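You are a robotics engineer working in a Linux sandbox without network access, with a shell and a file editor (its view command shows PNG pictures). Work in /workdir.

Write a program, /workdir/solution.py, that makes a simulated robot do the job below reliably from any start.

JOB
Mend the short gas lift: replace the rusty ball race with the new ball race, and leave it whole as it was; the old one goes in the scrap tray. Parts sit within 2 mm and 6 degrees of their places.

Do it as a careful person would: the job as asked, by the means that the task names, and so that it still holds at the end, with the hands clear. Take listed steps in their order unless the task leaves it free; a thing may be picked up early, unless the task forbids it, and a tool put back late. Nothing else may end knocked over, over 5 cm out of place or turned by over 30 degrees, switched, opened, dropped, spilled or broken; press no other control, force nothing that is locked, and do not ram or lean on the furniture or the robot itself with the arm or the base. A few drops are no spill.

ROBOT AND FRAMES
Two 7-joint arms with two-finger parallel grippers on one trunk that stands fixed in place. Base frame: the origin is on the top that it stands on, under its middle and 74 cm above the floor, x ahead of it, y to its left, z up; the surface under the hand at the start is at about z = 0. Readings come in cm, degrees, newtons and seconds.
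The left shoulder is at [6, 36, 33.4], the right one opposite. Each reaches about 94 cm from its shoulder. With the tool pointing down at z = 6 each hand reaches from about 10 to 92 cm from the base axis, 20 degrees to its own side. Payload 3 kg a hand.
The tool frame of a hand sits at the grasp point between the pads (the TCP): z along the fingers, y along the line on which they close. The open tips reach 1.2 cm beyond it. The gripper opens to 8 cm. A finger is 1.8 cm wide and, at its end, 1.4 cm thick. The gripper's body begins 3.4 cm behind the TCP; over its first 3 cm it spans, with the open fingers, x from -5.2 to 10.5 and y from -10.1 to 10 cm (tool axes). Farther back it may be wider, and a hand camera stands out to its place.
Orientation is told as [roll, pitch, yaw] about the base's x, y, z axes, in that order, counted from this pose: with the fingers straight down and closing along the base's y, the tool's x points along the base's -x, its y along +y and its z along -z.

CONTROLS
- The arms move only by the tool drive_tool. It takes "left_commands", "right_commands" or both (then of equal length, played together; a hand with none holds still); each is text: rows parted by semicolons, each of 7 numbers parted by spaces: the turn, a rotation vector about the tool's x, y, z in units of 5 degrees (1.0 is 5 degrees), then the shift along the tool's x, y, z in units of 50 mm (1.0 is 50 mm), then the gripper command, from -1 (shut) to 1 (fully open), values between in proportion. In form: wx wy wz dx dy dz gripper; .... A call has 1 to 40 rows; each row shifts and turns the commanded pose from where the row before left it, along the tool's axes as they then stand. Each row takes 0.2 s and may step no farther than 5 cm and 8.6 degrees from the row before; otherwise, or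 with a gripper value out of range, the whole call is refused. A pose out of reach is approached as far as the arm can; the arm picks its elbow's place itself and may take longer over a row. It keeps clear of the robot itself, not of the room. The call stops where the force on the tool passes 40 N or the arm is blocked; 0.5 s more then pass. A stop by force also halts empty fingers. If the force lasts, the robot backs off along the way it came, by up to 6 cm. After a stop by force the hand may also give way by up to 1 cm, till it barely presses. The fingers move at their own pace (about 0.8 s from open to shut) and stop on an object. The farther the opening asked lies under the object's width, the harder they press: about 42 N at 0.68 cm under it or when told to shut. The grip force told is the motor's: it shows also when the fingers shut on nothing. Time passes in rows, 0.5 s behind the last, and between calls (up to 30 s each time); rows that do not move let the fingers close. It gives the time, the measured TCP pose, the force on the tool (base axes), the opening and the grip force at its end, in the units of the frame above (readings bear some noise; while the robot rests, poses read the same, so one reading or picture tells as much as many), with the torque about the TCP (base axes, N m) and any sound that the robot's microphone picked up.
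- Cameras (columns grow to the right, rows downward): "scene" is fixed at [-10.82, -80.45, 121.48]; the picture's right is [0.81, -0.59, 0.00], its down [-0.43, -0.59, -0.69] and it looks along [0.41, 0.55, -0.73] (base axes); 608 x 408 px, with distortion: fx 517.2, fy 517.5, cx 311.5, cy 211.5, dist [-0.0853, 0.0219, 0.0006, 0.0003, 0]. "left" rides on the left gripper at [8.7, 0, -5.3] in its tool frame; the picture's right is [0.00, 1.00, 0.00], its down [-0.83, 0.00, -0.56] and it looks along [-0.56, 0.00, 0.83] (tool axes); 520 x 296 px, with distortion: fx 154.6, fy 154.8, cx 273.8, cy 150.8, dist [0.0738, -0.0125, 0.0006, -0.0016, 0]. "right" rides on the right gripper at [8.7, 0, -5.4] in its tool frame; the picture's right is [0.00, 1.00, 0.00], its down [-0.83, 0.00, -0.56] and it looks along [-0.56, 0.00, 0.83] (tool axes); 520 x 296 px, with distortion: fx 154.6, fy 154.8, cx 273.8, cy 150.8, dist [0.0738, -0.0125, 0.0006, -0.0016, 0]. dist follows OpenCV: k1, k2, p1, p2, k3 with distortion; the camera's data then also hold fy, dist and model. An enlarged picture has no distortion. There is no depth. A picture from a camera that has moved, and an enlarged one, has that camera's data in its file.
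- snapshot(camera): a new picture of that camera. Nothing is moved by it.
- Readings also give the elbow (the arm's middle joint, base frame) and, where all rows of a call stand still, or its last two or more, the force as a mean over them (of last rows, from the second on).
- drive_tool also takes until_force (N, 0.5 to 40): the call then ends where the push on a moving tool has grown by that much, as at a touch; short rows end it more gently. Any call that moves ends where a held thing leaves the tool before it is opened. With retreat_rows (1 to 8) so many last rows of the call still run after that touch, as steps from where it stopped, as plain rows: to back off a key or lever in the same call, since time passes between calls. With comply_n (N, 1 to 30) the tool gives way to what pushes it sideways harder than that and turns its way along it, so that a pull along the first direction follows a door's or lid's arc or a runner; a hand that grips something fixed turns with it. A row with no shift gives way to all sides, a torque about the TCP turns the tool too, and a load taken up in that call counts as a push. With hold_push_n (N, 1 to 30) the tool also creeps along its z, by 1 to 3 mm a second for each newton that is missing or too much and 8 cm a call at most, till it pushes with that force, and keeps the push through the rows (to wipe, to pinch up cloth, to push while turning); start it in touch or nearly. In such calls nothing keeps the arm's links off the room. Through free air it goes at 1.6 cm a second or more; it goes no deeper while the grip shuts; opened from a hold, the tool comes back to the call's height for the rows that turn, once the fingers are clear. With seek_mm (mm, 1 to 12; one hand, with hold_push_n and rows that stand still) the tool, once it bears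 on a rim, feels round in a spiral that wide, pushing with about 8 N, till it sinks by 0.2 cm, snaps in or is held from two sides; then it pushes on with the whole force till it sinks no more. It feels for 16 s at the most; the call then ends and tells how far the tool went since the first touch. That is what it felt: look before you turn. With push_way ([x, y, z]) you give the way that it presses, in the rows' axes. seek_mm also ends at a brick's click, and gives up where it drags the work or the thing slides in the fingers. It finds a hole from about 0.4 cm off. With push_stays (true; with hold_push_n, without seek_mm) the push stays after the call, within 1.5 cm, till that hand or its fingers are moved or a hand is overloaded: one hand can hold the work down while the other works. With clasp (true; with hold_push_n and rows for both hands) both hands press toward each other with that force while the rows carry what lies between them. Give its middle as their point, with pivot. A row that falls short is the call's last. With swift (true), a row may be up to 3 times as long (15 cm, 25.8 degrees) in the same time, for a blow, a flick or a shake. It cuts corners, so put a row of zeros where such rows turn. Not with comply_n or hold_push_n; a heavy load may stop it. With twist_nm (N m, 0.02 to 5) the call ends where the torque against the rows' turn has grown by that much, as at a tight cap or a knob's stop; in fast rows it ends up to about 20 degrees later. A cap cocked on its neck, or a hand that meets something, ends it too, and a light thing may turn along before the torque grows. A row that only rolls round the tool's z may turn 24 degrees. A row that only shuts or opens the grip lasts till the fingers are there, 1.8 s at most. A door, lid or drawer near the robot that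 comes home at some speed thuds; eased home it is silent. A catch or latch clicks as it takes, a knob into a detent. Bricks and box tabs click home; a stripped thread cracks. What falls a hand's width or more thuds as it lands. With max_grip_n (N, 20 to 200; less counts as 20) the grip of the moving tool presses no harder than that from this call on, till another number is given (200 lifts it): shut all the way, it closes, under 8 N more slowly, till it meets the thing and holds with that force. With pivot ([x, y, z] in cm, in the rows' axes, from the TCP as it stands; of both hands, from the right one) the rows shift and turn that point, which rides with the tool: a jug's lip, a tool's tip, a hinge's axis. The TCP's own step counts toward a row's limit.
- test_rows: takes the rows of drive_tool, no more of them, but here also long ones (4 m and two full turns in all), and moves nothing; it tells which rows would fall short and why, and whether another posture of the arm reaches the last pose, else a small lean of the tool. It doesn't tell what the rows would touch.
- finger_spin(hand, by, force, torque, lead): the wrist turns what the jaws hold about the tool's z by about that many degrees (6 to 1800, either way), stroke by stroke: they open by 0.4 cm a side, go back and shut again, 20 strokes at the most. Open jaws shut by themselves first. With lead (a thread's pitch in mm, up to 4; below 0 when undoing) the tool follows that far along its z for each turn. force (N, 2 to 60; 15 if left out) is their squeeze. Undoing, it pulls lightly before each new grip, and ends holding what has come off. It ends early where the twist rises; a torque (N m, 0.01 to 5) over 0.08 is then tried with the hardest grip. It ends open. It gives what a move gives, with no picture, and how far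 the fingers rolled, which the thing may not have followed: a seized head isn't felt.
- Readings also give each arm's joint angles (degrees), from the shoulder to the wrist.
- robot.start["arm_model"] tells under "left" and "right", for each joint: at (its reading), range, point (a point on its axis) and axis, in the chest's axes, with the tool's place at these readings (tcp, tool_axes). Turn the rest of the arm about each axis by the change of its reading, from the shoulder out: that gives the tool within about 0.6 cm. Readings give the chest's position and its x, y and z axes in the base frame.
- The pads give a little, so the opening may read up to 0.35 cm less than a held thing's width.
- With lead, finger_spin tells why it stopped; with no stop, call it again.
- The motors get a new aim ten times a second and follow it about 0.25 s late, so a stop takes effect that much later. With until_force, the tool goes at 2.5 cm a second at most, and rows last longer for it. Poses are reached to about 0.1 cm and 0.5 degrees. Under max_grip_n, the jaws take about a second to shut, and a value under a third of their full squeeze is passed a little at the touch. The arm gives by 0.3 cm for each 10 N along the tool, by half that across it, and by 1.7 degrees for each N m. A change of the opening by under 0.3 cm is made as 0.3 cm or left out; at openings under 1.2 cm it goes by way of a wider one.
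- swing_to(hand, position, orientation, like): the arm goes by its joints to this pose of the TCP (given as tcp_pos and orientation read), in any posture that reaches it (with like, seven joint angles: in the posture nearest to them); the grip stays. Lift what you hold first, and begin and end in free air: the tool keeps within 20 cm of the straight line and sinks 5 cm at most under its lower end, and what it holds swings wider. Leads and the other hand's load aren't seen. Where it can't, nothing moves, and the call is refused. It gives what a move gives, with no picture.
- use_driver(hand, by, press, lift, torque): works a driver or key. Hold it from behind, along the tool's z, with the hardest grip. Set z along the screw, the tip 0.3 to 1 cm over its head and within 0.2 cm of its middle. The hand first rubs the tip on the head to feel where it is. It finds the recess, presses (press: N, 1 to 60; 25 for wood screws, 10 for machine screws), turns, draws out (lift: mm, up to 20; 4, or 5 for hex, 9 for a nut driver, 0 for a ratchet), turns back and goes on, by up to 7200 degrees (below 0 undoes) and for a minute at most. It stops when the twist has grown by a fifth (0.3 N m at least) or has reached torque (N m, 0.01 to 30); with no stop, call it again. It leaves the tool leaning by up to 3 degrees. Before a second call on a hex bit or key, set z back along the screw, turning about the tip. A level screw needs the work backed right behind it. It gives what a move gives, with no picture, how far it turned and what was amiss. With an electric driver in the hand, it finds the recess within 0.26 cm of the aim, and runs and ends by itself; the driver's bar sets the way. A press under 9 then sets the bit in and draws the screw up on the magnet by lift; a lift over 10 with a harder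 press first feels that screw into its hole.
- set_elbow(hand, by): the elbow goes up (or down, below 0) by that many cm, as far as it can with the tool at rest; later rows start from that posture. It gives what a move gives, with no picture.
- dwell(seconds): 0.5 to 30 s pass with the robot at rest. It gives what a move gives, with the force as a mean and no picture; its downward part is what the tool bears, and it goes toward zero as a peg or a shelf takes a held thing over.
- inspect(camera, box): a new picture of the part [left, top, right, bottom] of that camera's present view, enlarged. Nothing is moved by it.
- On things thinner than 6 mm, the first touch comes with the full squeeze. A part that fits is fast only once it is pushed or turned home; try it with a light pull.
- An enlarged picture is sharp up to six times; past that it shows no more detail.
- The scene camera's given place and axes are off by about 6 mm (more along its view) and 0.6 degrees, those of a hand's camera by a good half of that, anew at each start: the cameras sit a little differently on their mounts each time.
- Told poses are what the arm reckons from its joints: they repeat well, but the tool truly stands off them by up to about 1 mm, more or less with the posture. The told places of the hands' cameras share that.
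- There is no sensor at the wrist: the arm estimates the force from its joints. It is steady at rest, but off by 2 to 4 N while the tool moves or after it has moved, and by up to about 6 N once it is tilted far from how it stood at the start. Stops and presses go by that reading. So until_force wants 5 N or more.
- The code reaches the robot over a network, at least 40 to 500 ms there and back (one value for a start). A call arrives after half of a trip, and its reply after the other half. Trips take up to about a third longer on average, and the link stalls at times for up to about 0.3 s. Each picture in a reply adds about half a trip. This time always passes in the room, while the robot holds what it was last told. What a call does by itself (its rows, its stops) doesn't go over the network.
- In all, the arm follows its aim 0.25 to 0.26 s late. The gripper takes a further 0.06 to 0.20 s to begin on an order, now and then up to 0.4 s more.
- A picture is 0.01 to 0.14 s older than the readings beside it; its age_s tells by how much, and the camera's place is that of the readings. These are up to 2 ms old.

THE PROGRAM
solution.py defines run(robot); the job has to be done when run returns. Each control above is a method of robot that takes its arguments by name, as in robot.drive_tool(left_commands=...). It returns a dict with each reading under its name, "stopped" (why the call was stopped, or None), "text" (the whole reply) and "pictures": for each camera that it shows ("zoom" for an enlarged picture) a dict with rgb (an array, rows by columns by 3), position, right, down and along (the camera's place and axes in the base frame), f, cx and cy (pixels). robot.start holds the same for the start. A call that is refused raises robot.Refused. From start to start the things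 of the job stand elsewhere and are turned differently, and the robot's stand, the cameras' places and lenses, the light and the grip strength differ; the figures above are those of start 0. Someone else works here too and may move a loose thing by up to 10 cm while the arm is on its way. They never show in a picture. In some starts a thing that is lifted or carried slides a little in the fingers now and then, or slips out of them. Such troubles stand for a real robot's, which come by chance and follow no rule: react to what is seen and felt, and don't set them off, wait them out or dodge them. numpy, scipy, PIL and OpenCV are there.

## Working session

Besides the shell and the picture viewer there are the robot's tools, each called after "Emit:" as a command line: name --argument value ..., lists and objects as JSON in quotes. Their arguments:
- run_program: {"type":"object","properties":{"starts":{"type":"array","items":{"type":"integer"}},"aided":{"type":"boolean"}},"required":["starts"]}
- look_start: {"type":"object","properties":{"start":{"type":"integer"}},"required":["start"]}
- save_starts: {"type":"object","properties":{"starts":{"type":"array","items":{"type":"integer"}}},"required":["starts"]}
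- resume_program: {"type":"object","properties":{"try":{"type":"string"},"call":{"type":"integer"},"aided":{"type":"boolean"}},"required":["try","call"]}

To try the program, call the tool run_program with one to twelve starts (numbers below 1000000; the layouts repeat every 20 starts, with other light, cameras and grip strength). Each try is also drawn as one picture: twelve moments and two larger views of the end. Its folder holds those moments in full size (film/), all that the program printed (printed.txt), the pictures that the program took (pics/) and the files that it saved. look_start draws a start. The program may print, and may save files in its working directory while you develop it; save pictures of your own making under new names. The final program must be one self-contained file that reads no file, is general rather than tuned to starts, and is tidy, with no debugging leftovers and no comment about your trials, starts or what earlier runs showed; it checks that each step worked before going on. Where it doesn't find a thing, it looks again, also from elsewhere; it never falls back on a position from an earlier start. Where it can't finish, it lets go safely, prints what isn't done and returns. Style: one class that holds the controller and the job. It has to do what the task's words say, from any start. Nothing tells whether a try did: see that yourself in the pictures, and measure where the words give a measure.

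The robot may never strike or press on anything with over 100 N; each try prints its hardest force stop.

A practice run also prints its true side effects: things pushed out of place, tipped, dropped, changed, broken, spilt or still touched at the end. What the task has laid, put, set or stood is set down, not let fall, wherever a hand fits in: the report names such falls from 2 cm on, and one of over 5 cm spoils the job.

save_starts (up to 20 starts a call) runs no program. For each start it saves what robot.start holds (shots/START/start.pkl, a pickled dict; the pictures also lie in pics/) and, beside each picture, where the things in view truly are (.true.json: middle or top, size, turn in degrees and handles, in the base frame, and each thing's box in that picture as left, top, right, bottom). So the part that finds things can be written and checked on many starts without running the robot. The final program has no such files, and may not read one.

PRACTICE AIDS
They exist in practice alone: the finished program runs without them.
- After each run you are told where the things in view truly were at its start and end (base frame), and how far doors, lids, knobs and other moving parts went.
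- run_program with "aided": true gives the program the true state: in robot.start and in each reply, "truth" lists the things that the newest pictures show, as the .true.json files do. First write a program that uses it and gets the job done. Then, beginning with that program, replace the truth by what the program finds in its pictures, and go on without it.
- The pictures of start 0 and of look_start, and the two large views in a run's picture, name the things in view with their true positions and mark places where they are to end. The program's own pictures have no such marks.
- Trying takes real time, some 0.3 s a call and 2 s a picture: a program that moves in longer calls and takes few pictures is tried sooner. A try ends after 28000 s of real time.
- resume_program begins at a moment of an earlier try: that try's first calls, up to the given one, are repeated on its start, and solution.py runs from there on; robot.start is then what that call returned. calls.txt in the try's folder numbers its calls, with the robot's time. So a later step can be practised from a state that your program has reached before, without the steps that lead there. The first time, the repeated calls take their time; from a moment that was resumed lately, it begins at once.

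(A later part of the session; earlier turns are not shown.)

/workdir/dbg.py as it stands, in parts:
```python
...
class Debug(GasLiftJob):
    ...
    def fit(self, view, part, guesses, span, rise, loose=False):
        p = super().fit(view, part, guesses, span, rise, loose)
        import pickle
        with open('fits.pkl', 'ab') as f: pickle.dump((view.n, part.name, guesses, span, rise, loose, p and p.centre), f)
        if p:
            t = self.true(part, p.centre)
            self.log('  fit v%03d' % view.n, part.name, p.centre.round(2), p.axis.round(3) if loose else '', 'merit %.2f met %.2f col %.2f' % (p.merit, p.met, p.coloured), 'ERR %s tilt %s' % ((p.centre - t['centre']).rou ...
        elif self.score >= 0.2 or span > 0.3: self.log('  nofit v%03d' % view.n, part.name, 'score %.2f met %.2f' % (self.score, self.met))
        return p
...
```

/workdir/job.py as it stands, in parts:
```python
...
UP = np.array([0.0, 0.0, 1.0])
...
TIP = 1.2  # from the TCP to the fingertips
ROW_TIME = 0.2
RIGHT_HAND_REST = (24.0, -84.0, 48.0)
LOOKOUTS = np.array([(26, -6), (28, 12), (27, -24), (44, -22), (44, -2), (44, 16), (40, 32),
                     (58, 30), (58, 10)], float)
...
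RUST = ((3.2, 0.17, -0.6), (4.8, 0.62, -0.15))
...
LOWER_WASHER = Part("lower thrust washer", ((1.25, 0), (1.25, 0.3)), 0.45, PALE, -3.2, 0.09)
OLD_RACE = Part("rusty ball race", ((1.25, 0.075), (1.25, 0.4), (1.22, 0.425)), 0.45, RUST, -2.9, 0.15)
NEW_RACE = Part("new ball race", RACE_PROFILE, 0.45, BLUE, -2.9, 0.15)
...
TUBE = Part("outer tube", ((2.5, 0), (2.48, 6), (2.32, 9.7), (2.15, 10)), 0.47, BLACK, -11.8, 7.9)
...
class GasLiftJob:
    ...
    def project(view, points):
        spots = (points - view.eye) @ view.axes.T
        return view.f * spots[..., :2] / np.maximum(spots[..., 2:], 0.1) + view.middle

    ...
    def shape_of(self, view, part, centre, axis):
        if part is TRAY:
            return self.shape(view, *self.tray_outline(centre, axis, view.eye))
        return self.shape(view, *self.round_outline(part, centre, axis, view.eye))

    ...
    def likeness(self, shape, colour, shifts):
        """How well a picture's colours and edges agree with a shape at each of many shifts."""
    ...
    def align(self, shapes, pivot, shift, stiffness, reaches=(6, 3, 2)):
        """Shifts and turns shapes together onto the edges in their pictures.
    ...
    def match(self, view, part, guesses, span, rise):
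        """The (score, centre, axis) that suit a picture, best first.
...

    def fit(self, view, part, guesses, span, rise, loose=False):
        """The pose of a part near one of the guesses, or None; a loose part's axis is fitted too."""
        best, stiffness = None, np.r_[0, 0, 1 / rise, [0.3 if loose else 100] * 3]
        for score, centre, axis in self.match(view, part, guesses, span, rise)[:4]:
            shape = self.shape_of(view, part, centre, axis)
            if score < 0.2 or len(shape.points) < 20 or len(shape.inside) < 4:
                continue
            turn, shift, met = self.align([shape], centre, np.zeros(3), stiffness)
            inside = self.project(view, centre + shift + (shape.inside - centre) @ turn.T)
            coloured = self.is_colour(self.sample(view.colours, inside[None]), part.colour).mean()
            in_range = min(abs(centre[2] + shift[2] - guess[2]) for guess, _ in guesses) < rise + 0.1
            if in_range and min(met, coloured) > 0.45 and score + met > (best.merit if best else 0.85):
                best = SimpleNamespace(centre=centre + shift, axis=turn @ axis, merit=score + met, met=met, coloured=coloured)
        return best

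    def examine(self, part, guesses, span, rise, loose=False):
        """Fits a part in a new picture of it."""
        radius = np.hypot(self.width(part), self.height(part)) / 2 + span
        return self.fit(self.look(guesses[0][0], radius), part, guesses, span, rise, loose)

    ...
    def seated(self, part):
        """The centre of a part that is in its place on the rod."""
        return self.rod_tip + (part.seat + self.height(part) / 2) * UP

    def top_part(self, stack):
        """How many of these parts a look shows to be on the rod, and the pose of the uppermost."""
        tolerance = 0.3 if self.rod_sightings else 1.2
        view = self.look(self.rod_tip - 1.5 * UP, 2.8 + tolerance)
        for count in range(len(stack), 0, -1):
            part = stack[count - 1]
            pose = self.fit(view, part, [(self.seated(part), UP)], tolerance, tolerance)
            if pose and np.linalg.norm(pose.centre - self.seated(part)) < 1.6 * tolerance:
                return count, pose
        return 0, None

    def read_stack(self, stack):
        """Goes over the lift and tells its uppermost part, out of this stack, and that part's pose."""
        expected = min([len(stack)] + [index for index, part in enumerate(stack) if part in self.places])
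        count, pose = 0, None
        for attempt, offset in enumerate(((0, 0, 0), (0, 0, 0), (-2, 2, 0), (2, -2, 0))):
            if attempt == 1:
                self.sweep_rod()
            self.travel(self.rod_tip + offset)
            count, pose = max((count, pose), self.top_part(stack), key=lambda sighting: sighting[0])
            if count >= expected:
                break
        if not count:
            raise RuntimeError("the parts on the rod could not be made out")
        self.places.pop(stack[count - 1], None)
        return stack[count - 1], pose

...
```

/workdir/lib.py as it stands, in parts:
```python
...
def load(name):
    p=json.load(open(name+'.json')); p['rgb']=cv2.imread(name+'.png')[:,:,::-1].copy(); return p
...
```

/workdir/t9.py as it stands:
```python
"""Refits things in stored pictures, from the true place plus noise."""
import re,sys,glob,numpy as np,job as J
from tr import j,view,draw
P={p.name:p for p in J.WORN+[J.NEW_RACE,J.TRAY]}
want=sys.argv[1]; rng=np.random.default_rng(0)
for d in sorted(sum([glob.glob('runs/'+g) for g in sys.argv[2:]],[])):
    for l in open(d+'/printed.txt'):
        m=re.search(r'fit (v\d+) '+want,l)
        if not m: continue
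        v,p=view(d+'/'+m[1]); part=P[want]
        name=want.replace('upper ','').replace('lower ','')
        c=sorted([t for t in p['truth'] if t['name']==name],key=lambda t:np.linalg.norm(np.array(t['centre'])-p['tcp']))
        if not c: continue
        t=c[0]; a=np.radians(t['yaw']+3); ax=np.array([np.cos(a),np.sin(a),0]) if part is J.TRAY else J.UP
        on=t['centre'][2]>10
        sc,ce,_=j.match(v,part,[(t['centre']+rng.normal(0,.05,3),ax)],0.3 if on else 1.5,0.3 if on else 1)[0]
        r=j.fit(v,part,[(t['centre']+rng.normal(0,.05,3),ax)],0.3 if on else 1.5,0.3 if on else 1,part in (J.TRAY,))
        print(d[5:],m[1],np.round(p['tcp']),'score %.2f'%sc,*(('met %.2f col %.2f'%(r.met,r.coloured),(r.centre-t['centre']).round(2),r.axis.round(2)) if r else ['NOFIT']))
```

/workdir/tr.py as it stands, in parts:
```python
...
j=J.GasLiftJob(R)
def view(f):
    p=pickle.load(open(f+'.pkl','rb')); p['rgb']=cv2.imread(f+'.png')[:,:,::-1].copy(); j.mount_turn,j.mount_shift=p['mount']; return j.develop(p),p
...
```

```bash
cd /workdir && python3 - <<'EOF'
s=open('job.py').read()
def between(start,end,new):
    global s
    i=s.index(start); j=s.index(end,i); s=s[:i]+new+s[j:]
between('''    def fit(self''','''    def examine(self''','''    def fit(self, view, part, guesses, span, rise, loose=False):
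        """The pose of a part near one of the guesses, or None; a loose part's axis is fitted too."""
        best, stiffness = None, np.r_[0, 0, 1 / rise, [0.3 if loose else 100] * 3]
        starts = [match[1:] for match in self.match(view, part, guesses, span, rise)[:3] if match[0] > 0.15]
        for centre, axis in starts + guesses[:1] if starts else ():
            shape = self.shape_of(view, part, centre, axis)
            if len(shape.points) < 20:
                continue
            turn, shift, met = self.align([shape], centre, np.zeros(3), stiffness)
            centre, axis = centre + shift, turn @ axis
            score = self.likeness(self.shape_of(view, part, centre, axis), part.colour, np.zeros((1, 3)))[0]
            in_range = min(abs(centre[2] - guess[2]) for guess, _ in guesses) < rise + 0.1
            if in_range and score > 0.2 and score + met > (best.merit if best else MERIT):
                best = SimpleNamespace(centre=centre, axis=axis, merit=score + met, met=met)
        return best

''')
s=s.replace("ROW_TIME = 0.2\n","ROW_TIME = 0.2\nMERIT = 0.85  # the least that a fit's likeness and share of met edges must add up to\n")
open('job.py','w').write(s)
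s=open('dbg.py').read()
s=s.replace("'merit %.2f met %.2f col %.2f' % (p.merit, p.met, p.coloured)","'merit %.2f met %.2f' % (p.merit, p.met)")
open('dbg.py','w').write(s)
EOF
cat > t11.py <<'EOF'
"""Merits of true and false fits in stored pictures of the stack."""
import re,sys,glob,pickle,numpy as np,job as J,collections
from multiprocessing import Pool
from tr import j,view
J.MERIT=0.3
ALL=J.WORN+[J.NEW_RACE]
def one(f):
    p=pickle.load(open(f+'.pkl','rb')); T=[t for t in p['truth'] or [] if 'centre' in t]
    y0={14:-12,5:-17,7:-17,10:-17,15:-17}.get(int(f.split('start')[1].split('/')[0])%20,-22); tip=np.array([32,y0,22.3])
    if np.linalg.norm(np.array(p['tcp'][:2])-tip[:2])>3.2 or p['tcp'][2]>40 or abs(p['ori'][1])>2: return []
    v,p=view(f)
    u=j.project(v,tip-1.5*J.UP)
    if np.abs(u-[260,147]).max()>25 or p['f']<250: return []
    on=[]
    for part in ALL:
        name=part.name.replace('upper ','').replace('lower ',''); j.rod_tip=tip
        if any(t['name']==name and np.linalg.norm(t['centre']-j.seated(part))<0.25 for t in T): on.append(part)
    hang=[t for t in T if t['tilt']>8 and t['centre'][2]>18]
    if not on: return []
    top=max(on,key=lambda q:q.seat); rng=np.random.default_rng(int(f[-3:])); j.rod_tip=tip+[.06,.02,-.06]+rng.normal(0,.04,3); out=[]
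    for part in ALL:
        r=j.fit(v,part,[(j.seated(part),J.UP)],0.3,0.3)
        if r and np.linalg.norm(r.centre-j.seated(part))>0.48: r=None
        kind='true' if part is top and not hang else 'above' if part.seat>=top.seat else 'below'
        out.append((kind,part.name,top.name+('+hang' if hang else ''),p['tcp'][2]>30,round(r.merit,2) if r else 0,f[5:],(r.centre-j.seated(part)+j.rod_tip-tip).round(2) if r else None))
    return out
if __name__=='__main__':
    F=sorted(f[:-4] for g in sys.argv[1:] for f in glob.glob('runs/'+g+'/v*.pkl'))
    R=sum(Pool(2).map(one,F),[]); G=collections.defaultdict(list)
    for r in R: G[r[:4] if r[0]!='true' else (r[0],r[1],'',r[3])].append(r)
    for k in sorted(G):
        m=np.array([r[4] for r in G[k]])
        if k[0]=='true':
            E=np.array([r[6] for r in G[k] if r[6] is not None]); print(k,len(m),'min',np.sort(m)[:4],'med',np.median(m),'err',E.mean(0).round(2),E.std(0).round(2),min(G[k],key=lambda r:r[4])[5])
        elif m.max()>0.6: print(k,len(m),'max',np.sort(m)[::-1][:4],max(G[k],key=lambda r:r[4])[5])
EOF
time python3 t11.py '029_*' '031_*'
```

```text
('above', 'rusty ball race', 'rusty ball race+hang', False) 12 max [0.82 0.82 0.81 0.8 ] 031_start19/v033
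('above', 'upper thrust washer', 'lower thrust washer', False) 13 max [0.78 0.73 0.   0.  ] 029_start2/v039
('above', 'upper thrust washer', 'rusty ball race+hang', True) 4 max [0.77 0.69 0.   0.  ] 031_start19/v028
('below', 'lower thrust washer', 'rusty ball race+hang', True) 4 max [0.7  0.68 0.   0.  ] 031_start19/v027
('below', 'lower thrust washer', 'upper thrust washer', False) 40 max [0.83 0.82 0.81 0.81] 029_start14/v053
('below', 'lower thrust washer', 'upper thrust washer', True) 7 max [0.83 0.82 0.81 0.81] 029_start8/v024
('below', 'outer tube', 'end washer', False) 25 max [1.19 1.16 1.16 1.16] 031_start9/v075
('below', 'outer tube', 'nylon washer', False) 24 max [1.24 1.23 1.22 1.22] 031_start9/v016
('below', 'outer tube', 'retaining cap', False) 16 max [1.05 1.05 1.04 1.04] 031_start19/v011
('below', 'outer tube', 'upper thrust washer', False) 40 max [1.49 1.49 1.49 1.47] 029_start14/v023
('true', 'end washer', '', False) 25 min [1.08 1.09 1.17 1.19] med 1.36 err [ 0.02  0.03 -0.04] [0.04 0.05 0.03] 031_start9/v015
('true', 'lower thrust washer', '', False) 13 min [1.01 1.06 1.09 1.1 ] med 1.2 err [ 0.06  0.02 -0.01] [0.04 0.05 0.02] 031_start9/v032
('true', 'new ball race', '', False) 7 min [1.05 1.06 1.11 1.12] med 1.12 err [ 0.06  0.02 -0.03] [0.06 0.05 0.03] 031_start9/v044
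('true', 'nylon washer', '', False) 24 min [1.47 1.52 1.53 1.54] med 1.565 err [ 0.    0.03 -0.02] [0.04 0.06 0.03] 031_start1/v016
('true', 'retaining cap', '', False) 16 min [1.5  1.52 1.53 1.56] med 1.57 err [ 0.09  0.01 -0.07] [0.04 0.04 0.03] 031_start1/v011
('true', 'rusty ball race', '', False) 15 min [0.94 0.94 0.95 0.97] med 1.0 err [-0.12  0.04  0.19] [0.04 0.03 0.02] 029_start8/v029
('true', 'upper thrust washer', '', False) 40 min [0. 0. 0. 0.] med 0.0 err [ 0.04  0.02 -0.02] [0.05 0.04 0.03] 029_start14/v020
('true', 'upper thrust washer', '', True) 7 min [1.16 1.28 1.31 1.32] med 1.32 err [ 0.13  0.01 -0.1 ] [0.03 0.06 0.06] 029_start14/v024
real	0m24.824s
user	0m43.882s
sys	0m0.312s
```

```bash
cd /workdir && python3 - <<'EOF'
s=open('job.py').read()
def between(start,end,new):
    global s
    i=s.index(start); j=s.index(end,i); s=s[:i]+new+s[j:]
between('''        for count in range(len(stack), 0, -1):''','''    def read_stack''','''        best, best_merit = (0, None), 0
        for count, part in enumerate(stack, 1):
            pose = self.fit(view, part, [(self.seated(part), UP)], tolerance, tolerance)
            if pose and np.linalg.norm(pose.centre - self.seated(part)) < 1.6 * tolerance:
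                merit = pose.merit - 0.5 * (part is TUBE)  # the tube shows under other parts too
                if merit > best_merit:
                    best, best_merit = (count, pose), merit
        return best

''')
s=s.replace("(1.22, 0.425)), 0.45, RUST","(1.22, 0.425)), 0, RUST")
open('job.py','w').write(s)
EOF
sed -i 's/top=max(on,key=lambda q:q.seat)/top=max(on,key=lambda q:q.seat+j.height(q))/; s/if part.seat>=top.seat else/if part.seat+j.height(part)>=top.seat+j.height(top) else/' t11.py; python3 t11.py '029_*' '031_*'; sed -i "s/'met %.2f col %.2f'%(r.met,r.coloured)/'met %.2f merit %.2f'%(r.met,r.merit)/" t9.py; python3 t9.py "rusty ball race" '031_start1' '031_start9' '029_start14'
```

```text
('above', 'rusty ball race', 'rusty ball race+hang', False) 12 max [0.91 0.9  0.9  0.89] 031_start19/v034
('above', 'upper thrust washer', 'lower thrust washer', False) 13 max [0.78 0.73 0.   0.  ] 029_start2/v039
('above', 'upper thrust washer', 'rusty ball race+hang', True) 4 max [0.77 0.69 0.   0.  ] 031_start19/v028
('below', 'lower thrust washer', 'rusty ball race+hang', True) 4 max [0.7  0.68 0.   0.  ] 031_start19/v027
('below', 'lower thrust washer', 'upper thrust washer', False) 16 max [0.83 0.82 0.81 0.81] 029_start14/v053
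('below', 'lower thrust washer', 'upper thrust washer', True) 7 max [0.83 0.82 0.81 0.81] 029_start8/v024
('below', 'outer tube', 'end washer', False) 25 max [1.19 1.16 1.16 1.16] 031_start9/v075
('below', 'outer tube', 'nylon washer', False) 24 max [1.24 1.23 1.22 1.22] 031_start9/v016
('below', 'outer tube', 'retaining cap', False) 16 max [1.05 1.05 1.04 1.04] 031_start19/v011
('true', 'end washer', '', False) 25 min [1.08 1.09 1.17 1.19] med 1.36 err [ 0.02  0.03 -0.04] [0.04 0.05 0.03] 031_start9/v015
('true', 'lower thrust washer', '', False) 13 min [1.01 1.06 1.09 1.1 ] med 1.2 err [ 0.06  0.02 -0.01] [0.04 0.05 0.02] 031_start9/v032
('true', 'new ball race', '', False) 7 min [1.05 1.06 1.11 1.12] med 1.12 err [ 0.06  0.02 -0.03] [0.06 0.05 0.03] 031_start9/v044
('true', 'nylon washer', '', False) 24 min [1.47 1.52 1.53 1.54] med 1.565 err [ 0.    0.03 -0.02] [0.04 0.06 0.03] 031_start1/v016
('true', 'outer tube', '', False) 24 min [1.33 1.39 1.41 1.41] med 1.44 err [ 0.04  0.02 -0.06] [0.04 0.05 0.02] 031_start6/v055
('true', 'retaining cap', '', False) 16 min [1.5  1.52 1.53 1.56] med 1.57 err [ 0.09  0.01 -0.07] [0.04 0.04 0.03] 031_start1/v011
('true', 'rusty ball race', '', False) 15 min [1.02 1.03 1.05 1.05] med 1.08 err [-0.12  0.05  0.19] [0.04 0.03 0.02] 031_start1/v028
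('true', 'upper thrust washer', '', False) 16 min [0.96 1.1  1.11 1.12] med 1.2149999999999999 err [ 0.04  0.02 -0.02] [0.05 0.04 0.03] 031_start1/v051
('true', 'upper thrust washer', '', True) 7 min [1.16 1.28 1.31 1.32] med 1.32 err [ 0.13  0.01 -0.1 ] [0.03 0.06 0.06] 029_start14/v024
029_start14 v028 [ 32. -12.  27.] score 0.38 met 0.73 merit 1.14 [-0.16 -0.02  0.18] [-0. -0.  1.]
029_start14 v031 [ 32. -12.  26.] score 0.36 met 0.73 merit 1.13 [-0.15 -0.03  0.18] [-0. -0.  1.]
029_start14 v037 [33.  4. 27.] score 0.63 met 0.88 merit 1.54 [-0.01 -0.05  0.27] [-0.  0.  1.]
029_start14 v078 [33.  4. 26.] score 0.67 met 0.88 merit 1.55 [ 0.02 -0.04  0.24] [-0.  0.  1.]
031_start1 v028 [ 32. -22.  27.] score 0.34 met 0.66 merit 1.02 [-0.13 -0.01  0.14] [-0.  0.  1.]
031_start1 v031 [ 32. -22.  26.] score 0.36 met 0.69 merit 1.06 [-0.14 -0.01  0.12] [-0.  0.  1.]
031_start1 v036 [35.  0. 27.] score 0.57 met 0.79 merit 1.36 [-0.01  0.06  0.21] [-0.  0.  1.]
031_start1 v077 [35.  0. 26.] score 0.57 met 0.81 merit 1.38 [-0.03  0.06  0.28] [-0. -0.  1.]
031_start9 v028 [ 32. -22.  27.] score 0.39 met 0.67 merit 1.08 [-0.07  0.05  0.13] [-0.  0.  1.]
031_start9 v031 [ 32. -22.  26.] score 0.37 met 0.69 merit 1.09 [-0.1   0.05  0.13] [-0.  0.  1.]
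031_start9 v036 [36. -0. 26.] score 0.51 met 0.78 merit 1.31 [ 0.21 -0.02  0.19] [-0.  0.  1.]
031_start9 v082 [36. -0. 27.] score 0.53 met 0.80 merit 1.34 [0.21 0.   0.15] [-0.  0.  1.]
```

```bash
cd /workdir && wc -l job.py dbg.py && sed -n 1,420p job.py
```

```text
 1021 job.py
   57 dbg.py
 1078 total
"""Mends the short gas lift by swapping its rusty ball race for the new one.

The left hand takes the lift apart from the top, parks the parts on the kit's board,
puts the rusty race in the scrap tray and builds the lift up again on the new race.
Things are found by fitting their known outlines to the hand camera's pictures.
Lengths are in cm, angles in degrees and forces in newtons.
"""

from collections import namedtuple
from itertools import product
from types import SimpleNamespace

import cv2
import numpy as np
from scipy.optimize import least_squares
from scipy.spatial.transform import Rotation

UP = np.array([0.0, 0.0, 1.0])
DOWNWARD = np.diag([-1.0, 1.0, -1.0])  # the tool's axes, as columns, with the fingers down
TIP = 1.2  # from the TCP to the fingertips
ROW_TIME = 0.2
MERIT = 0.85  # the least that a fit's likeness and share of met edges must add up to
RIGHT_HAND_REST = (24.0, -84.0, 48.0)
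LOOKOUTS = np.array([(26, -6), (28, 12), (27, -24), (44, -22), (44, -2), (44, 16), (40, 32),
                     (58, 30), (58, 10)], float)
LOOKOUT_HEIGHT = 44.0
CELL = 0.5  # of the map of the bench
BENCH = np.stack(np.meshgrid(np.arange(0, 80, CELL), np.arange(-80, 80, CELL), indexing="ij"), -1)
HAND_BODY = np.array(list(product(np.linspace(-5.2, 10.5, 9), np.linspace(-10.1, 10.1, 11), (-3.4, -7))))

# Edges of a finger pad as the hand camera sees them: tool axes, y counted from the jaw's face.
PAD_EDGES = (((1.09, 0.81, -0.59), (1.09, 0.81, 0.61)),
             ((0.99, 0.68, -0.69), (-0.47, 0.68, -0.69)),
             ((-0.57, 0.08, -0.69), (-0.57, 0.6, -0.69)))

# Colours: lowest and highest log brightness, log red over green and log blue over green.
RED = ((3.5, 0.45, -0.35), (5.0, 1.4, 0.15))
BLUE = ((3.6, -0.9, 0.1), (5.6, -0.12, 0.7))
RUST = ((3.2, 0.17, -0.6), (4.8, 0.62, -0.15))
BRASS = ((4.2, -0.05, -0.7), (5.6, 0.2, -0.25))
PALE = ((4.1, -0.16, -0.3), (5.6, 0.12, 0.1))
BLACK = ((2.0, -0.2, -0.3), (4.45, 0.15, 0.2))
SLATE = ((3.0, -0.2, -0.15), (4.9, 0.08, 0.3))
WOOD = ((4.5, 0.0, -0.5), (5.6, 0.25, -0.18))

# profile: (radius, height) corners from foot to top; hole: radius of the hole in its top;
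# seat: height of its foot over the rod's tip when it is in place;
# grip: height of the fingertips over its foot when it is taken off the rod.
Part = namedtuple("Part", "name profile hole colour seat grip")
RACE_PROFILE = ((1.25, 0.075), (1.25, 0.425))
LOWER_WASHER = Part("lower thrust washer", ((1.25, 0), (1.25, 0.3)), 0.45, PALE, -3.2, 0.09)
OLD_RACE = Part("rusty ball race", ((1.25, 0.075), (1.25, 0.4), (1.22, 0.425)), 0, RUST, -2.9, 0.15)
NEW_RACE = Part("new ball race", RACE_PROFILE, 0.45, BLUE, -2.9, 0.15)
UPPER_WASHER = LOWER_WASHER._replace(name="upper thrust washer", seat=-2.4)
TUBE = Part("outer tube", ((2.5, 0), (2.48, 6), (2.32, 9.7), (2.15, 10)), 0.47, BLACK, -11.8, 7.9)
NYLON_WASHER = Part("nylon washer", ((1.7, 0), (1.7, 0.3)), 0.45, PALE, -1.8, 0.06)
END_WASHER = Part("end washer", ((1.4, 0), (1.4, 0.4)), 0.45, BRASS, -1.5, 0.12)
CAP = Part("retaining cap", ((1.2, 0), (1.2, 1.37), (1.07, 1.5)), 0, RED, -1.03, 0.2)
TRAY = Part("scrap tray", ((6, 0), (6, 2.5)), 0, SLATE, None, None)
TRAY_WIDTH = 9.0
TRAY_FLOOR = 0.4
LIFT_HEIGHT = 21.4  # from the board to the rod's tip
OVER_RACE = [UPPER_WASHER, TUBE, NYLON_WASHER, END_WASHER, CAP]
WORN = [LOWER_WASHER, OLD_RACE] + OVER_RACE
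MENDED = [LOWER_WASHER, NEW_RACE] + OVER_RACE


class GasLiftJob:
    """Drives the robot, reads its pictures and does the job."""

    def __init__(self, robot):
        self.robot = robot
        self.readings = dict(robot.start)
        self.aim, self.aim_axes = self.tool_pose()
        self.opening = 8.0
        self.mount_turn, self.mount_shift = np.eye(3), np.zeros(3)
        self.rod_tip = None
        self.rod_sightings = []
        self.places = {}  # the last seen pose of each thing that is off the rod
        self.held = None
        self.failed_poses = []  # where picking up or putting down has not worked
        self.snapped = False
        self.floor = self.relief = None  # heights of the bench, bare and with what stands on it

    # ------------------------------------------------------------------ arm

    def call(self, control, **arguments):
        reply = getattr(self.robot, control)(**arguments)
        self.readings.update(reply)
        self.snapped |= "snap" in reply["text"]
        return reply

    @staticmethod
    def pose_in(readings):
        turn = Rotation.from_euler("xyz", readings["left_orientation"], degrees=True)
        return np.array(readings["left_tcp_pos"], float), turn.as_matrix() @ DOWNWARD

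    def tool_pose(self):
        return self.pose_in(self.readings)

    def drive(self, rows, **options):
        """Plays rows, each a turn and a shift in the tool's axes."""
        grip = self.opening / 4 - 1
        text = ";".join(" ".join(f"{value:.5f}" for value in (*np.divide(row, 5), grip))
                        for row in rows)
        reply = self.call("drive_tool", left_commands=text, **options)
        if reply["stopped"]:
            self.aim, self.aim_axes = self.tool_pose()
        return reply

    def move(self, position, speed=8.0, guard=None):
        """Moves in a straight line; False if it fell short, as at a push of `guard`."""
        options = {"until_force": guard} if guard else {}
        start, axes = self.aim, self.aim_axes
        way = position - start
        count = int(np.linalg.norm(way) / (speed * ROW_TIME)) + 1
        for done in range(0, count, 40):
            rows = [np.r_[0, 0, 0, way @ axes / count]] * min(40, count - done)
            stopped = self.drive(rows, **options)["stopped"]
            if stopped and "row's line" in stopped:
                self.aim = start + way * ((self.aim - start) @ way) / (way @ way)
                self.aim_axes = axes
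            if stopped:
                return False
        self.aim = start + way
        if np.linalg.norm(self.tool_pose()[0] - self.aim) < 1.8:
            return True
        self.aim, self.aim_axes = self.tool_pose()
        return False

    def move_to_height(self, height, **options):
        return self.move(np.r_[self.aim[:2], height], **options)

    def set_opening(self, opening):
        self.opening = opening
        self.drive([np.zeros(6)])

    def arm_pose(self, hand, angles):
        """The TCP, the tool's axes and each joint's point and axis at these joint angles."""
        model = self.robot.start["arm_model"][hand]
        turn = np.array(self.robot.start["chest axes"]).T
        shift = np.array(self.robot.start["chest position"])
        changes = np.subtract(angles, model["at"])[:, None] * model["axis"]
        steps = Rotation.from_rotvec(changes, degrees=True).as_matrix()
        joints = []
        for step, point, axis in zip(steps, model["point"], model["axis"]):
            joints.append((turn @ point + shift, turn @ axis))
            shift = shift + turn @ (point - step @ point)
            turn = turn @ step
        return turn @ model["tcp"] + shift, turn @ np.array(model["tool_axes"]).T, joints

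    def posture(self, position, axes, hand="left"):
        """Elbow-up joint angles for a pose, or None if it is out of reach."""
        def error(angles):
            tcp, tool, _ = self.arm_pose(hand, angles)
            twist = Rotation.from_matrix(tool.T @ axes).as_rotvec()
            return np.r_[tcp - position, 20 * twist, 0.01 * angles[2]]

        model = self.robot.start["arm_model"][hand]
        low, high = (np.array(model["range"]) + [6, -6]).T
        reach = np.subtract(position, model["point"][0])
        heading = -np.degrees(np.arctan2(reach[1], reach[0]))
        roll = heading + np.degrees(np.arctan2(-axes[0, 1], axes[1, 1]))
        middle = (low[6] + high[6]) / 2
        guess = [heading, 15, 0, 110, 0, 70, (roll - middle + 180) % 360 - 180 + middle]
        fit = least_squares(error, np.clip(guess, low + 1, high - 1), bounds=(low, high), max_nfev=30)
        return fit.x if np.linalg.norm(fit.fun[:6]) < 0.3 and abs(fit.x[2]) < 10 else None

    def swing(self, position, axes=DOWNWARD, hand="left"):
        """Goes by the joints to a pose in free air; False if it did not get there."""
        angles = self.posture(position, axes, hand)
        if angles is None:
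            return False
        orientation = Rotation.from_matrix(axes @ DOWNWARD).as_euler("xyz", degrees=True).tolist()
        for preference in ({"like": angles.tolist()}, {}):
            try:
                reply = self.call("swing_to", hand=hand, position=[float(value) for value in position],
                                  orientation=orientation, **preference)
            except self.robot.Refused:
                continue
            if reply["stopped"]:
                self.aim, self.aim_axes = self.tool_pose()
            elif hand == "left":
                self.aim, self.aim_axes = np.array(position, float), axes
            return not reply["stopped"]
        return False

    def travel_height(self, axes):
        """The TCP's height at which the hand passes over the lift, turning to `axes` on the way."""
        hanging = TIP + (self.held.grip if self.held else 0)
        turning = np.abs(axes - self.aim_axes).max() > 0.2 or axes[2, 2] > -0.95
        return self.rod_tip[2] + 3 + hanging + 10 * turning

    def travel(self, point, axes=DOWNWARD):
        """Rises and goes over a point; False if it did not get there."""
        height = self.travel_height(axes)
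        if self.aim[2] < height - 0.5:
            slowly = min(self.aim[2] + 2, height)
            if not (self.move_to_height(slowly, speed=5) and self.move_to_height(height, speed=15)):
                return False
        target = np.r_[point[:2], height]
        there = np.allclose(target, self.aim, atol=0.25) and np.allclose(axes, self.aim_axes)
        return there or self.swing(target, axes)

    # ------------------------------------------------------------- pictures

    def look(self, centre=None, radius=None):
        """An enlarged picture of a ball of space, or else of all that the hand camera sees."""
        lens = self.robot.start["pictures"]["left"]
        size = np.array(lens["rgb"].shape[1::-1])
        low, high = np.zeros(2), size
        if centre is not None:
            spot = self.in_camera(centre)
            middle = lens["f"] * spot[:2] / spot[2] + [lens["cx"], lens["cy"]]
            half = max(lens["f"] * radius * np.linalg.norm(spot) / spot[2] ** 2, 24)
            low, high = np.clip(middle - half, 0, size - 48), np.clip(middle + half, 48, size)
        box = [int(value) for value in (*low, *high)]
        return self.develop(self.call("inspect", camera="left", box=box)["pictures"]["zoom"])

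    def in_camera(self, point):
        """A point in the hand camera's axes, as the hand stands now."""
        lens = self.robot.start["pictures"]["left"]
        (tcp, axes), (first_tcp, first_axes) = self.tool_pose(), self.pose_in(self.robot.start)
        sight = first_tcp + first_axes @ axes.T @ (point - tcp) - lens["position"]
        return self.mount_turn @ [lens["right"], lens["down"], lens["along"]] @ sight + self.mount_shift

    def develop(self, picture):
        """A picture's true viewpoint with its maps of colour and edges."""
        axes = self.mount_turn @ [picture["right"], picture["down"], picture["along"]]
        rgb = cv2.GaussianBlur(picture["rgb"].astype(np.float32), (0, 0), 1.2)
        red, green, blue = cv2.split(np.log(rgb + 8))
        dx, dy = (cv2.Sobel(rgb, -1, *order, scale=1 / 160) for order in ((1, 0), (0, 1)))
        xx, xy, yy = (dx * dx).sum(2), (dx * dy).sum(2), (dy * dy).sum(2)
        grain = float(np.sqrt(np.median(xx + yy)))
        slants = np.dstack([xx - yy, 2 * xy]) / (xx + yy + (2.5 * grain + 0.02) ** 2)[..., None]
        return SimpleNamespace(
            eye=picture["position"] - self.mount_shift @ axes, axes=axes, f=picture["f"],
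            middle=np.array([picture["cx"], picture["cy"]]), size=np.array(red.shape[::-1]),
            colours=np.dstack([(red + green + blue) / 3, red - green, blue - green]),
            gradients=np.dstack([xx, xy, yy]), grain=grain, slants=cv2.GaussianBlur(slants, (0, 0), 2))

    @staticmethod
    def project(view, points):
        spots = (points - view.eye) @ view.axes.T
        return view.f * spots[..., :2] / np.maximum(spots[..., 2:], 0.1) + view.middle

    def in_frame(self, view, points):
        pixels = self.project(view, points)
        return np.all((pixels > 2) & (pixels < view.size - 3), axis=-1)

    @staticmethod
    def sample(image, pixels):
        """An image's values at a table of pixels; zero outside it."""
        return cv2.remap(image, pixels.astype(np.float32), None, cv2.INTER_LINEAR)

    @staticmethod
    def is_colour(colours, colour):
        return np.all((colours >= colour[0]) & (colours <= colour[1]), axis=-1)

    # --------------------------------------------------------------- shapes

    @staticmethod
    def straight_edges(edges, spacing):
        """Points and tangents along straight edges, which are given by their ends."""
        points, tangents = [], []
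        for start, end in np.array(edges, float):
            length = np.linalg.norm(end - start)
            points.append(np.linspace(start, end, int(length / spacing) + 1))
            tangents.append(np.tile((end - start) / length, (len(points[-1]), 1)))
        return np.concatenate(points), np.concatenate(tangents)

    @staticmethod
    def height(part):
        return part.profile[0][1] + part.profile[-1][1]

    @staticmethod
    def width(part):
        return 2 * part.profile[0][0]

    def tray_outline(self, centre, lengthwise, eye):
        """Each tray wall's rim or foot, whichever lies outmost from the eye, and points inside."""
        half = np.array([self.width(TRAY) * lengthwise, TRAY_WIDTH * np.cross(UP, lengthwise)]) / 2
        edges = []
        for out, along in (half, -half, half[::-1], -half[::-1]):
            inward = -out / np.linalg.norm(out)
            levels = (centre + out + 0.15 * inward + 1.2 * UP, centre + out + 0.3 * inward - 1.2 * UP)
            middle = min(levels, key=lambda point: inward @ (point - eye) / (eye - point)[2])
            edges.append((middle - 0.75 * along, middle + 0.75 * along))
        inside = np.array(list(product((-0.7, -0.2, 0.2, 0.7), (-0.6, -0.4, 0.4, 0.6))))
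        return *self.straight_edges(edges, 0.4), centre + inside @ half

    def round_outline(self, part, centre, axis, eye):
        """The edges of a round part that show from the eye, and points inside it."""
        first = np.cross(axis, np.eye(3)[np.abs(axis).argmin()])
        first /= np.linalg.norm(first)
        angles = np.linspace(0, 2 * np.pi, 60, endpoint=False)[:, None]
        out = np.cos(angles) * first + np.sin(angles) * np.cross(axis, first)
        around = np.cross(axis, out)
        foot = centre - self.height(part) / 2 * axis
        (radius, bottom), (_, top) = part.profile[0], part.profile[-1]
        corners = np.array([(0, bottom), *part.profile, (0, top)], float)
        rings = foot + corners[:, :1, None] * out + corners[:, 1:, None] * axis
        steps = np.diff(corners, axis=0)
        facing = [((rise * out - widening * axis) * (eye - ring)).sum(1)
                  for (widening, rise), ring in zip(steps, rings)]
        edges = []
        for index in range(1, len(steps)):
            below, above = facing[index - 1] > 0, facing[index] > 0
            square = abs(steps[index - 1] @ steps[index]) < 0.1
            shows = (below ^ above) | (below & square & (index in (1, len(steps) - 1)))
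            edges.append((rings[index][shows], around[shows]))
            if steps[index, 1] > 0.5:
                for k in np.nonzero(above != np.roll(above, 1))[0]:
                    share = facing[index][k] / (facing[index][k] - facing[index][k - 1])
                    ends = (1 - share) * rings[index:index + 2, k] + share * rings[index:index + 2, k - 1]
                    edges.append(self.straight_edges([ends], radius / 9))
        if part.hole and facing[-1][0] > 0:
            edges.append((foot + top * axis + part.hole * out[::3], around[::3]))
        levels = (0.2, 0.5, 0.9) if top > radius else (1, 1, 1)
        inside = [foot + level * top * axis + share * radius * out[::5]
                  for level, share in zip(levels, (0.5, 0.85, 0.7))]
        return *(np.concatenate(column) for column in zip(*edges)), np.concatenate(inside)

    def shape(self, view, points, tangents, inside):
        """What a picture can show of an outline, with the normals of its edges in the picture."""
        shown = self.in_frame(view, points)
        along = self.project(view, points + 0.01 * tangents) - self.project(view, points)
        normals = along[:, ::-1] * [-1, 1] / (np.linalg.norm(along, axis=1, keepdims=True) + 1e-12)
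        return SimpleNamespace(view=view, points=points[shown], normals=normals[shown],
                               inside=inside[self.in_frame(view, inside)])

    def shape_of(self, view, part, centre, axis):
        if part is TRAY:
            return self.shape(view, *self.tray_outline(centre, axis, view.eye))
        return self.shape(view, *self.round_outline(part, centre, axis, view.eye))

    # -------------------------------------------------------------- fitting

    def likeness(self, shape, colour, shifts):
        """How well a picture's colours and edges agree with a shape at each of many shifts."""
        view, scores = shape.view, np.zeros(len(shifts))
        if len(shape.points) < 20 or len(shape.inside) < 4:
            return scores
        coloured = self.is_colour(view.colours, colour).astype(np.float32)
        nx, ny = shape.normals.T
        slants = np.stack([nx * nx - ny * ny, 2 * nx * ny], 1)
        for batch in np.array_split(np.arange(len(shifts)), len(shifts) // 4000 + 1):
            share = self.sample(coloured, self.project(view, shape.inside + shifts[batch, None])).mean(1)
            batch, share = batch[share > 0.25], share[share > 0.25]
            if len(batch):
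                seen = self.sample(view.slants, self.project(view, shape.points + shifts[batch, None]))
                scores[batch] = share * (seen * slants).sum(2).mean(1)
        return scores

    def nearest_edges(self, shape, pixels, reach):
        """The best edge within reach across the shape at each pixel, and how clear it is."""
        offsets = np.arange(-reach - 1, reach + 1.01, 0.5)
        across = pixels[:, None] + offsets[:, None] * shape.normals[:, None]
        xx, xy, yy = cv2.split(self.sample(shape.view.gradients, across))
        nx, ny = shape.normals[:, :1], shape.normals[:, 1:]
        power = np.maximum(xx * nx * nx + 2 * xy * nx * ny + yy * ny * ny, 0)
        strength, offsets = np.sqrt(power), offsets[1:-1]
        before, here, after = strength[:, :-2], strength[:, 1:-1], strength[:, 2:]
        is_edge = (here >= before) & (here > after) & (power > 0.8 * (xx + yy))[:, 1:-1]
        clarity = is_edge * here / (here + 4 * shape.view.grain + 0.05) * np.exp(-(offsets / reach) ** 2 / 2)
        best = np.arange(len(pixels)), clarity.argmax(1)
        summit = 0.25 * (before - after)[best] / np.minimum((before - 2 * here + after)[best], -1e-9)
        offset = offsets[best[1]] + np.clip(summit, -0.5, 0.5)
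        return pixels + offset[:, None] * shape.normals, clarity[best]

    def align(self, shapes, pivot, shift, stiffness, reaches=(6, 3, 2)):
        """Shifts and turns shapes together onto the edges in their pictures.

        Gives the turn about the pivot, the shift and the share of the edges that were met.
        """
        def pixels(shape, change):
            turn = Rotation.from_rotvec(change[3:], degrees=True)
            return self.project(shape.view, pivot + turn.apply(shape.points - pivot) + change[:3])

        def misses(change):
            return np.concatenate([((pixels(shape, change) - edges) * shape.normals).sum(1)
                                   for shape, (edges, _) in zip(shapes, seen)])

        def error(change):
            miss = np.sqrt(clarity) * misses(change) * 3 / reach
            softened = np.sign(miss) * np.sqrt(np.log1p(miss * miss)) * reach / 3
            return np.r_[softened, stiffness * (change - start)]

        change = start = np.r_[shift, 0, 0, 0]
        for reach in reaches:
            seen = [self.nearest_edges(shape, pixels(shape, change), reach) for shape in shapes]
            clarity = np.concatenate([clear for _, clear in seen])
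            change = least_squares(error, change, max_nfev=25).x
        met = np.mean((np.abs(misses(change)) < 1.2) & (clarity > 0.2))
        return Rotation.from_rotvec(change[3:], degrees=True).as_matrix(), change[:3], met

    def match(self, view, part, guesses, span, rise):
        """The (score, centre, axis) that suit a picture, best first.

        They lie within `span` sideways and `rise` upward of the guessed (centre, axis) pairs.
        """
        matches = []
        for centre, axis in guesses:
            sight = centre - view.eye
            step = 2.5 * np.linalg.norm(sight) / view.f
            sizes = (step, step, 2 * step * abs(sight[2]) / self.width(part))
            xs, ys, zs = [size * np.arange(-int(extent / size + 0.5), int(extent / size + 0.5) + 1)
                          for extent, size in zip((*np.broadcast_to(span, 2), rise), sizes)]
            shape = self.shape_of(view, part, centre, axis)
            sideways = np.stack(np.meshgrid(xs, ys, 0), -1).reshape(-1, 3)
            for z in zs:
                shifts = sideways + z * sight / sight[2]
                scores = self.likeness(shape, part.colour, shifts)
                matches.append((scores.max(), centre + shifts[scores.argmax()], axis))
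        return sorted(matches, key=lambda match: -match[0])

    def fit(self, view, part, guesses, span, rise, loose=False):
        """The pose of a part near one of the guesses, or None; a loose part's axis is fitted too."""
        best, stiffness = None, np.r_[0, 0, 1 / rise, [0.3 if loose else 100] * 3]
        starts = [match[1:] for match in self.match(view, part, guesses, span, rise)[:3] if match[0] > 0.15]
```

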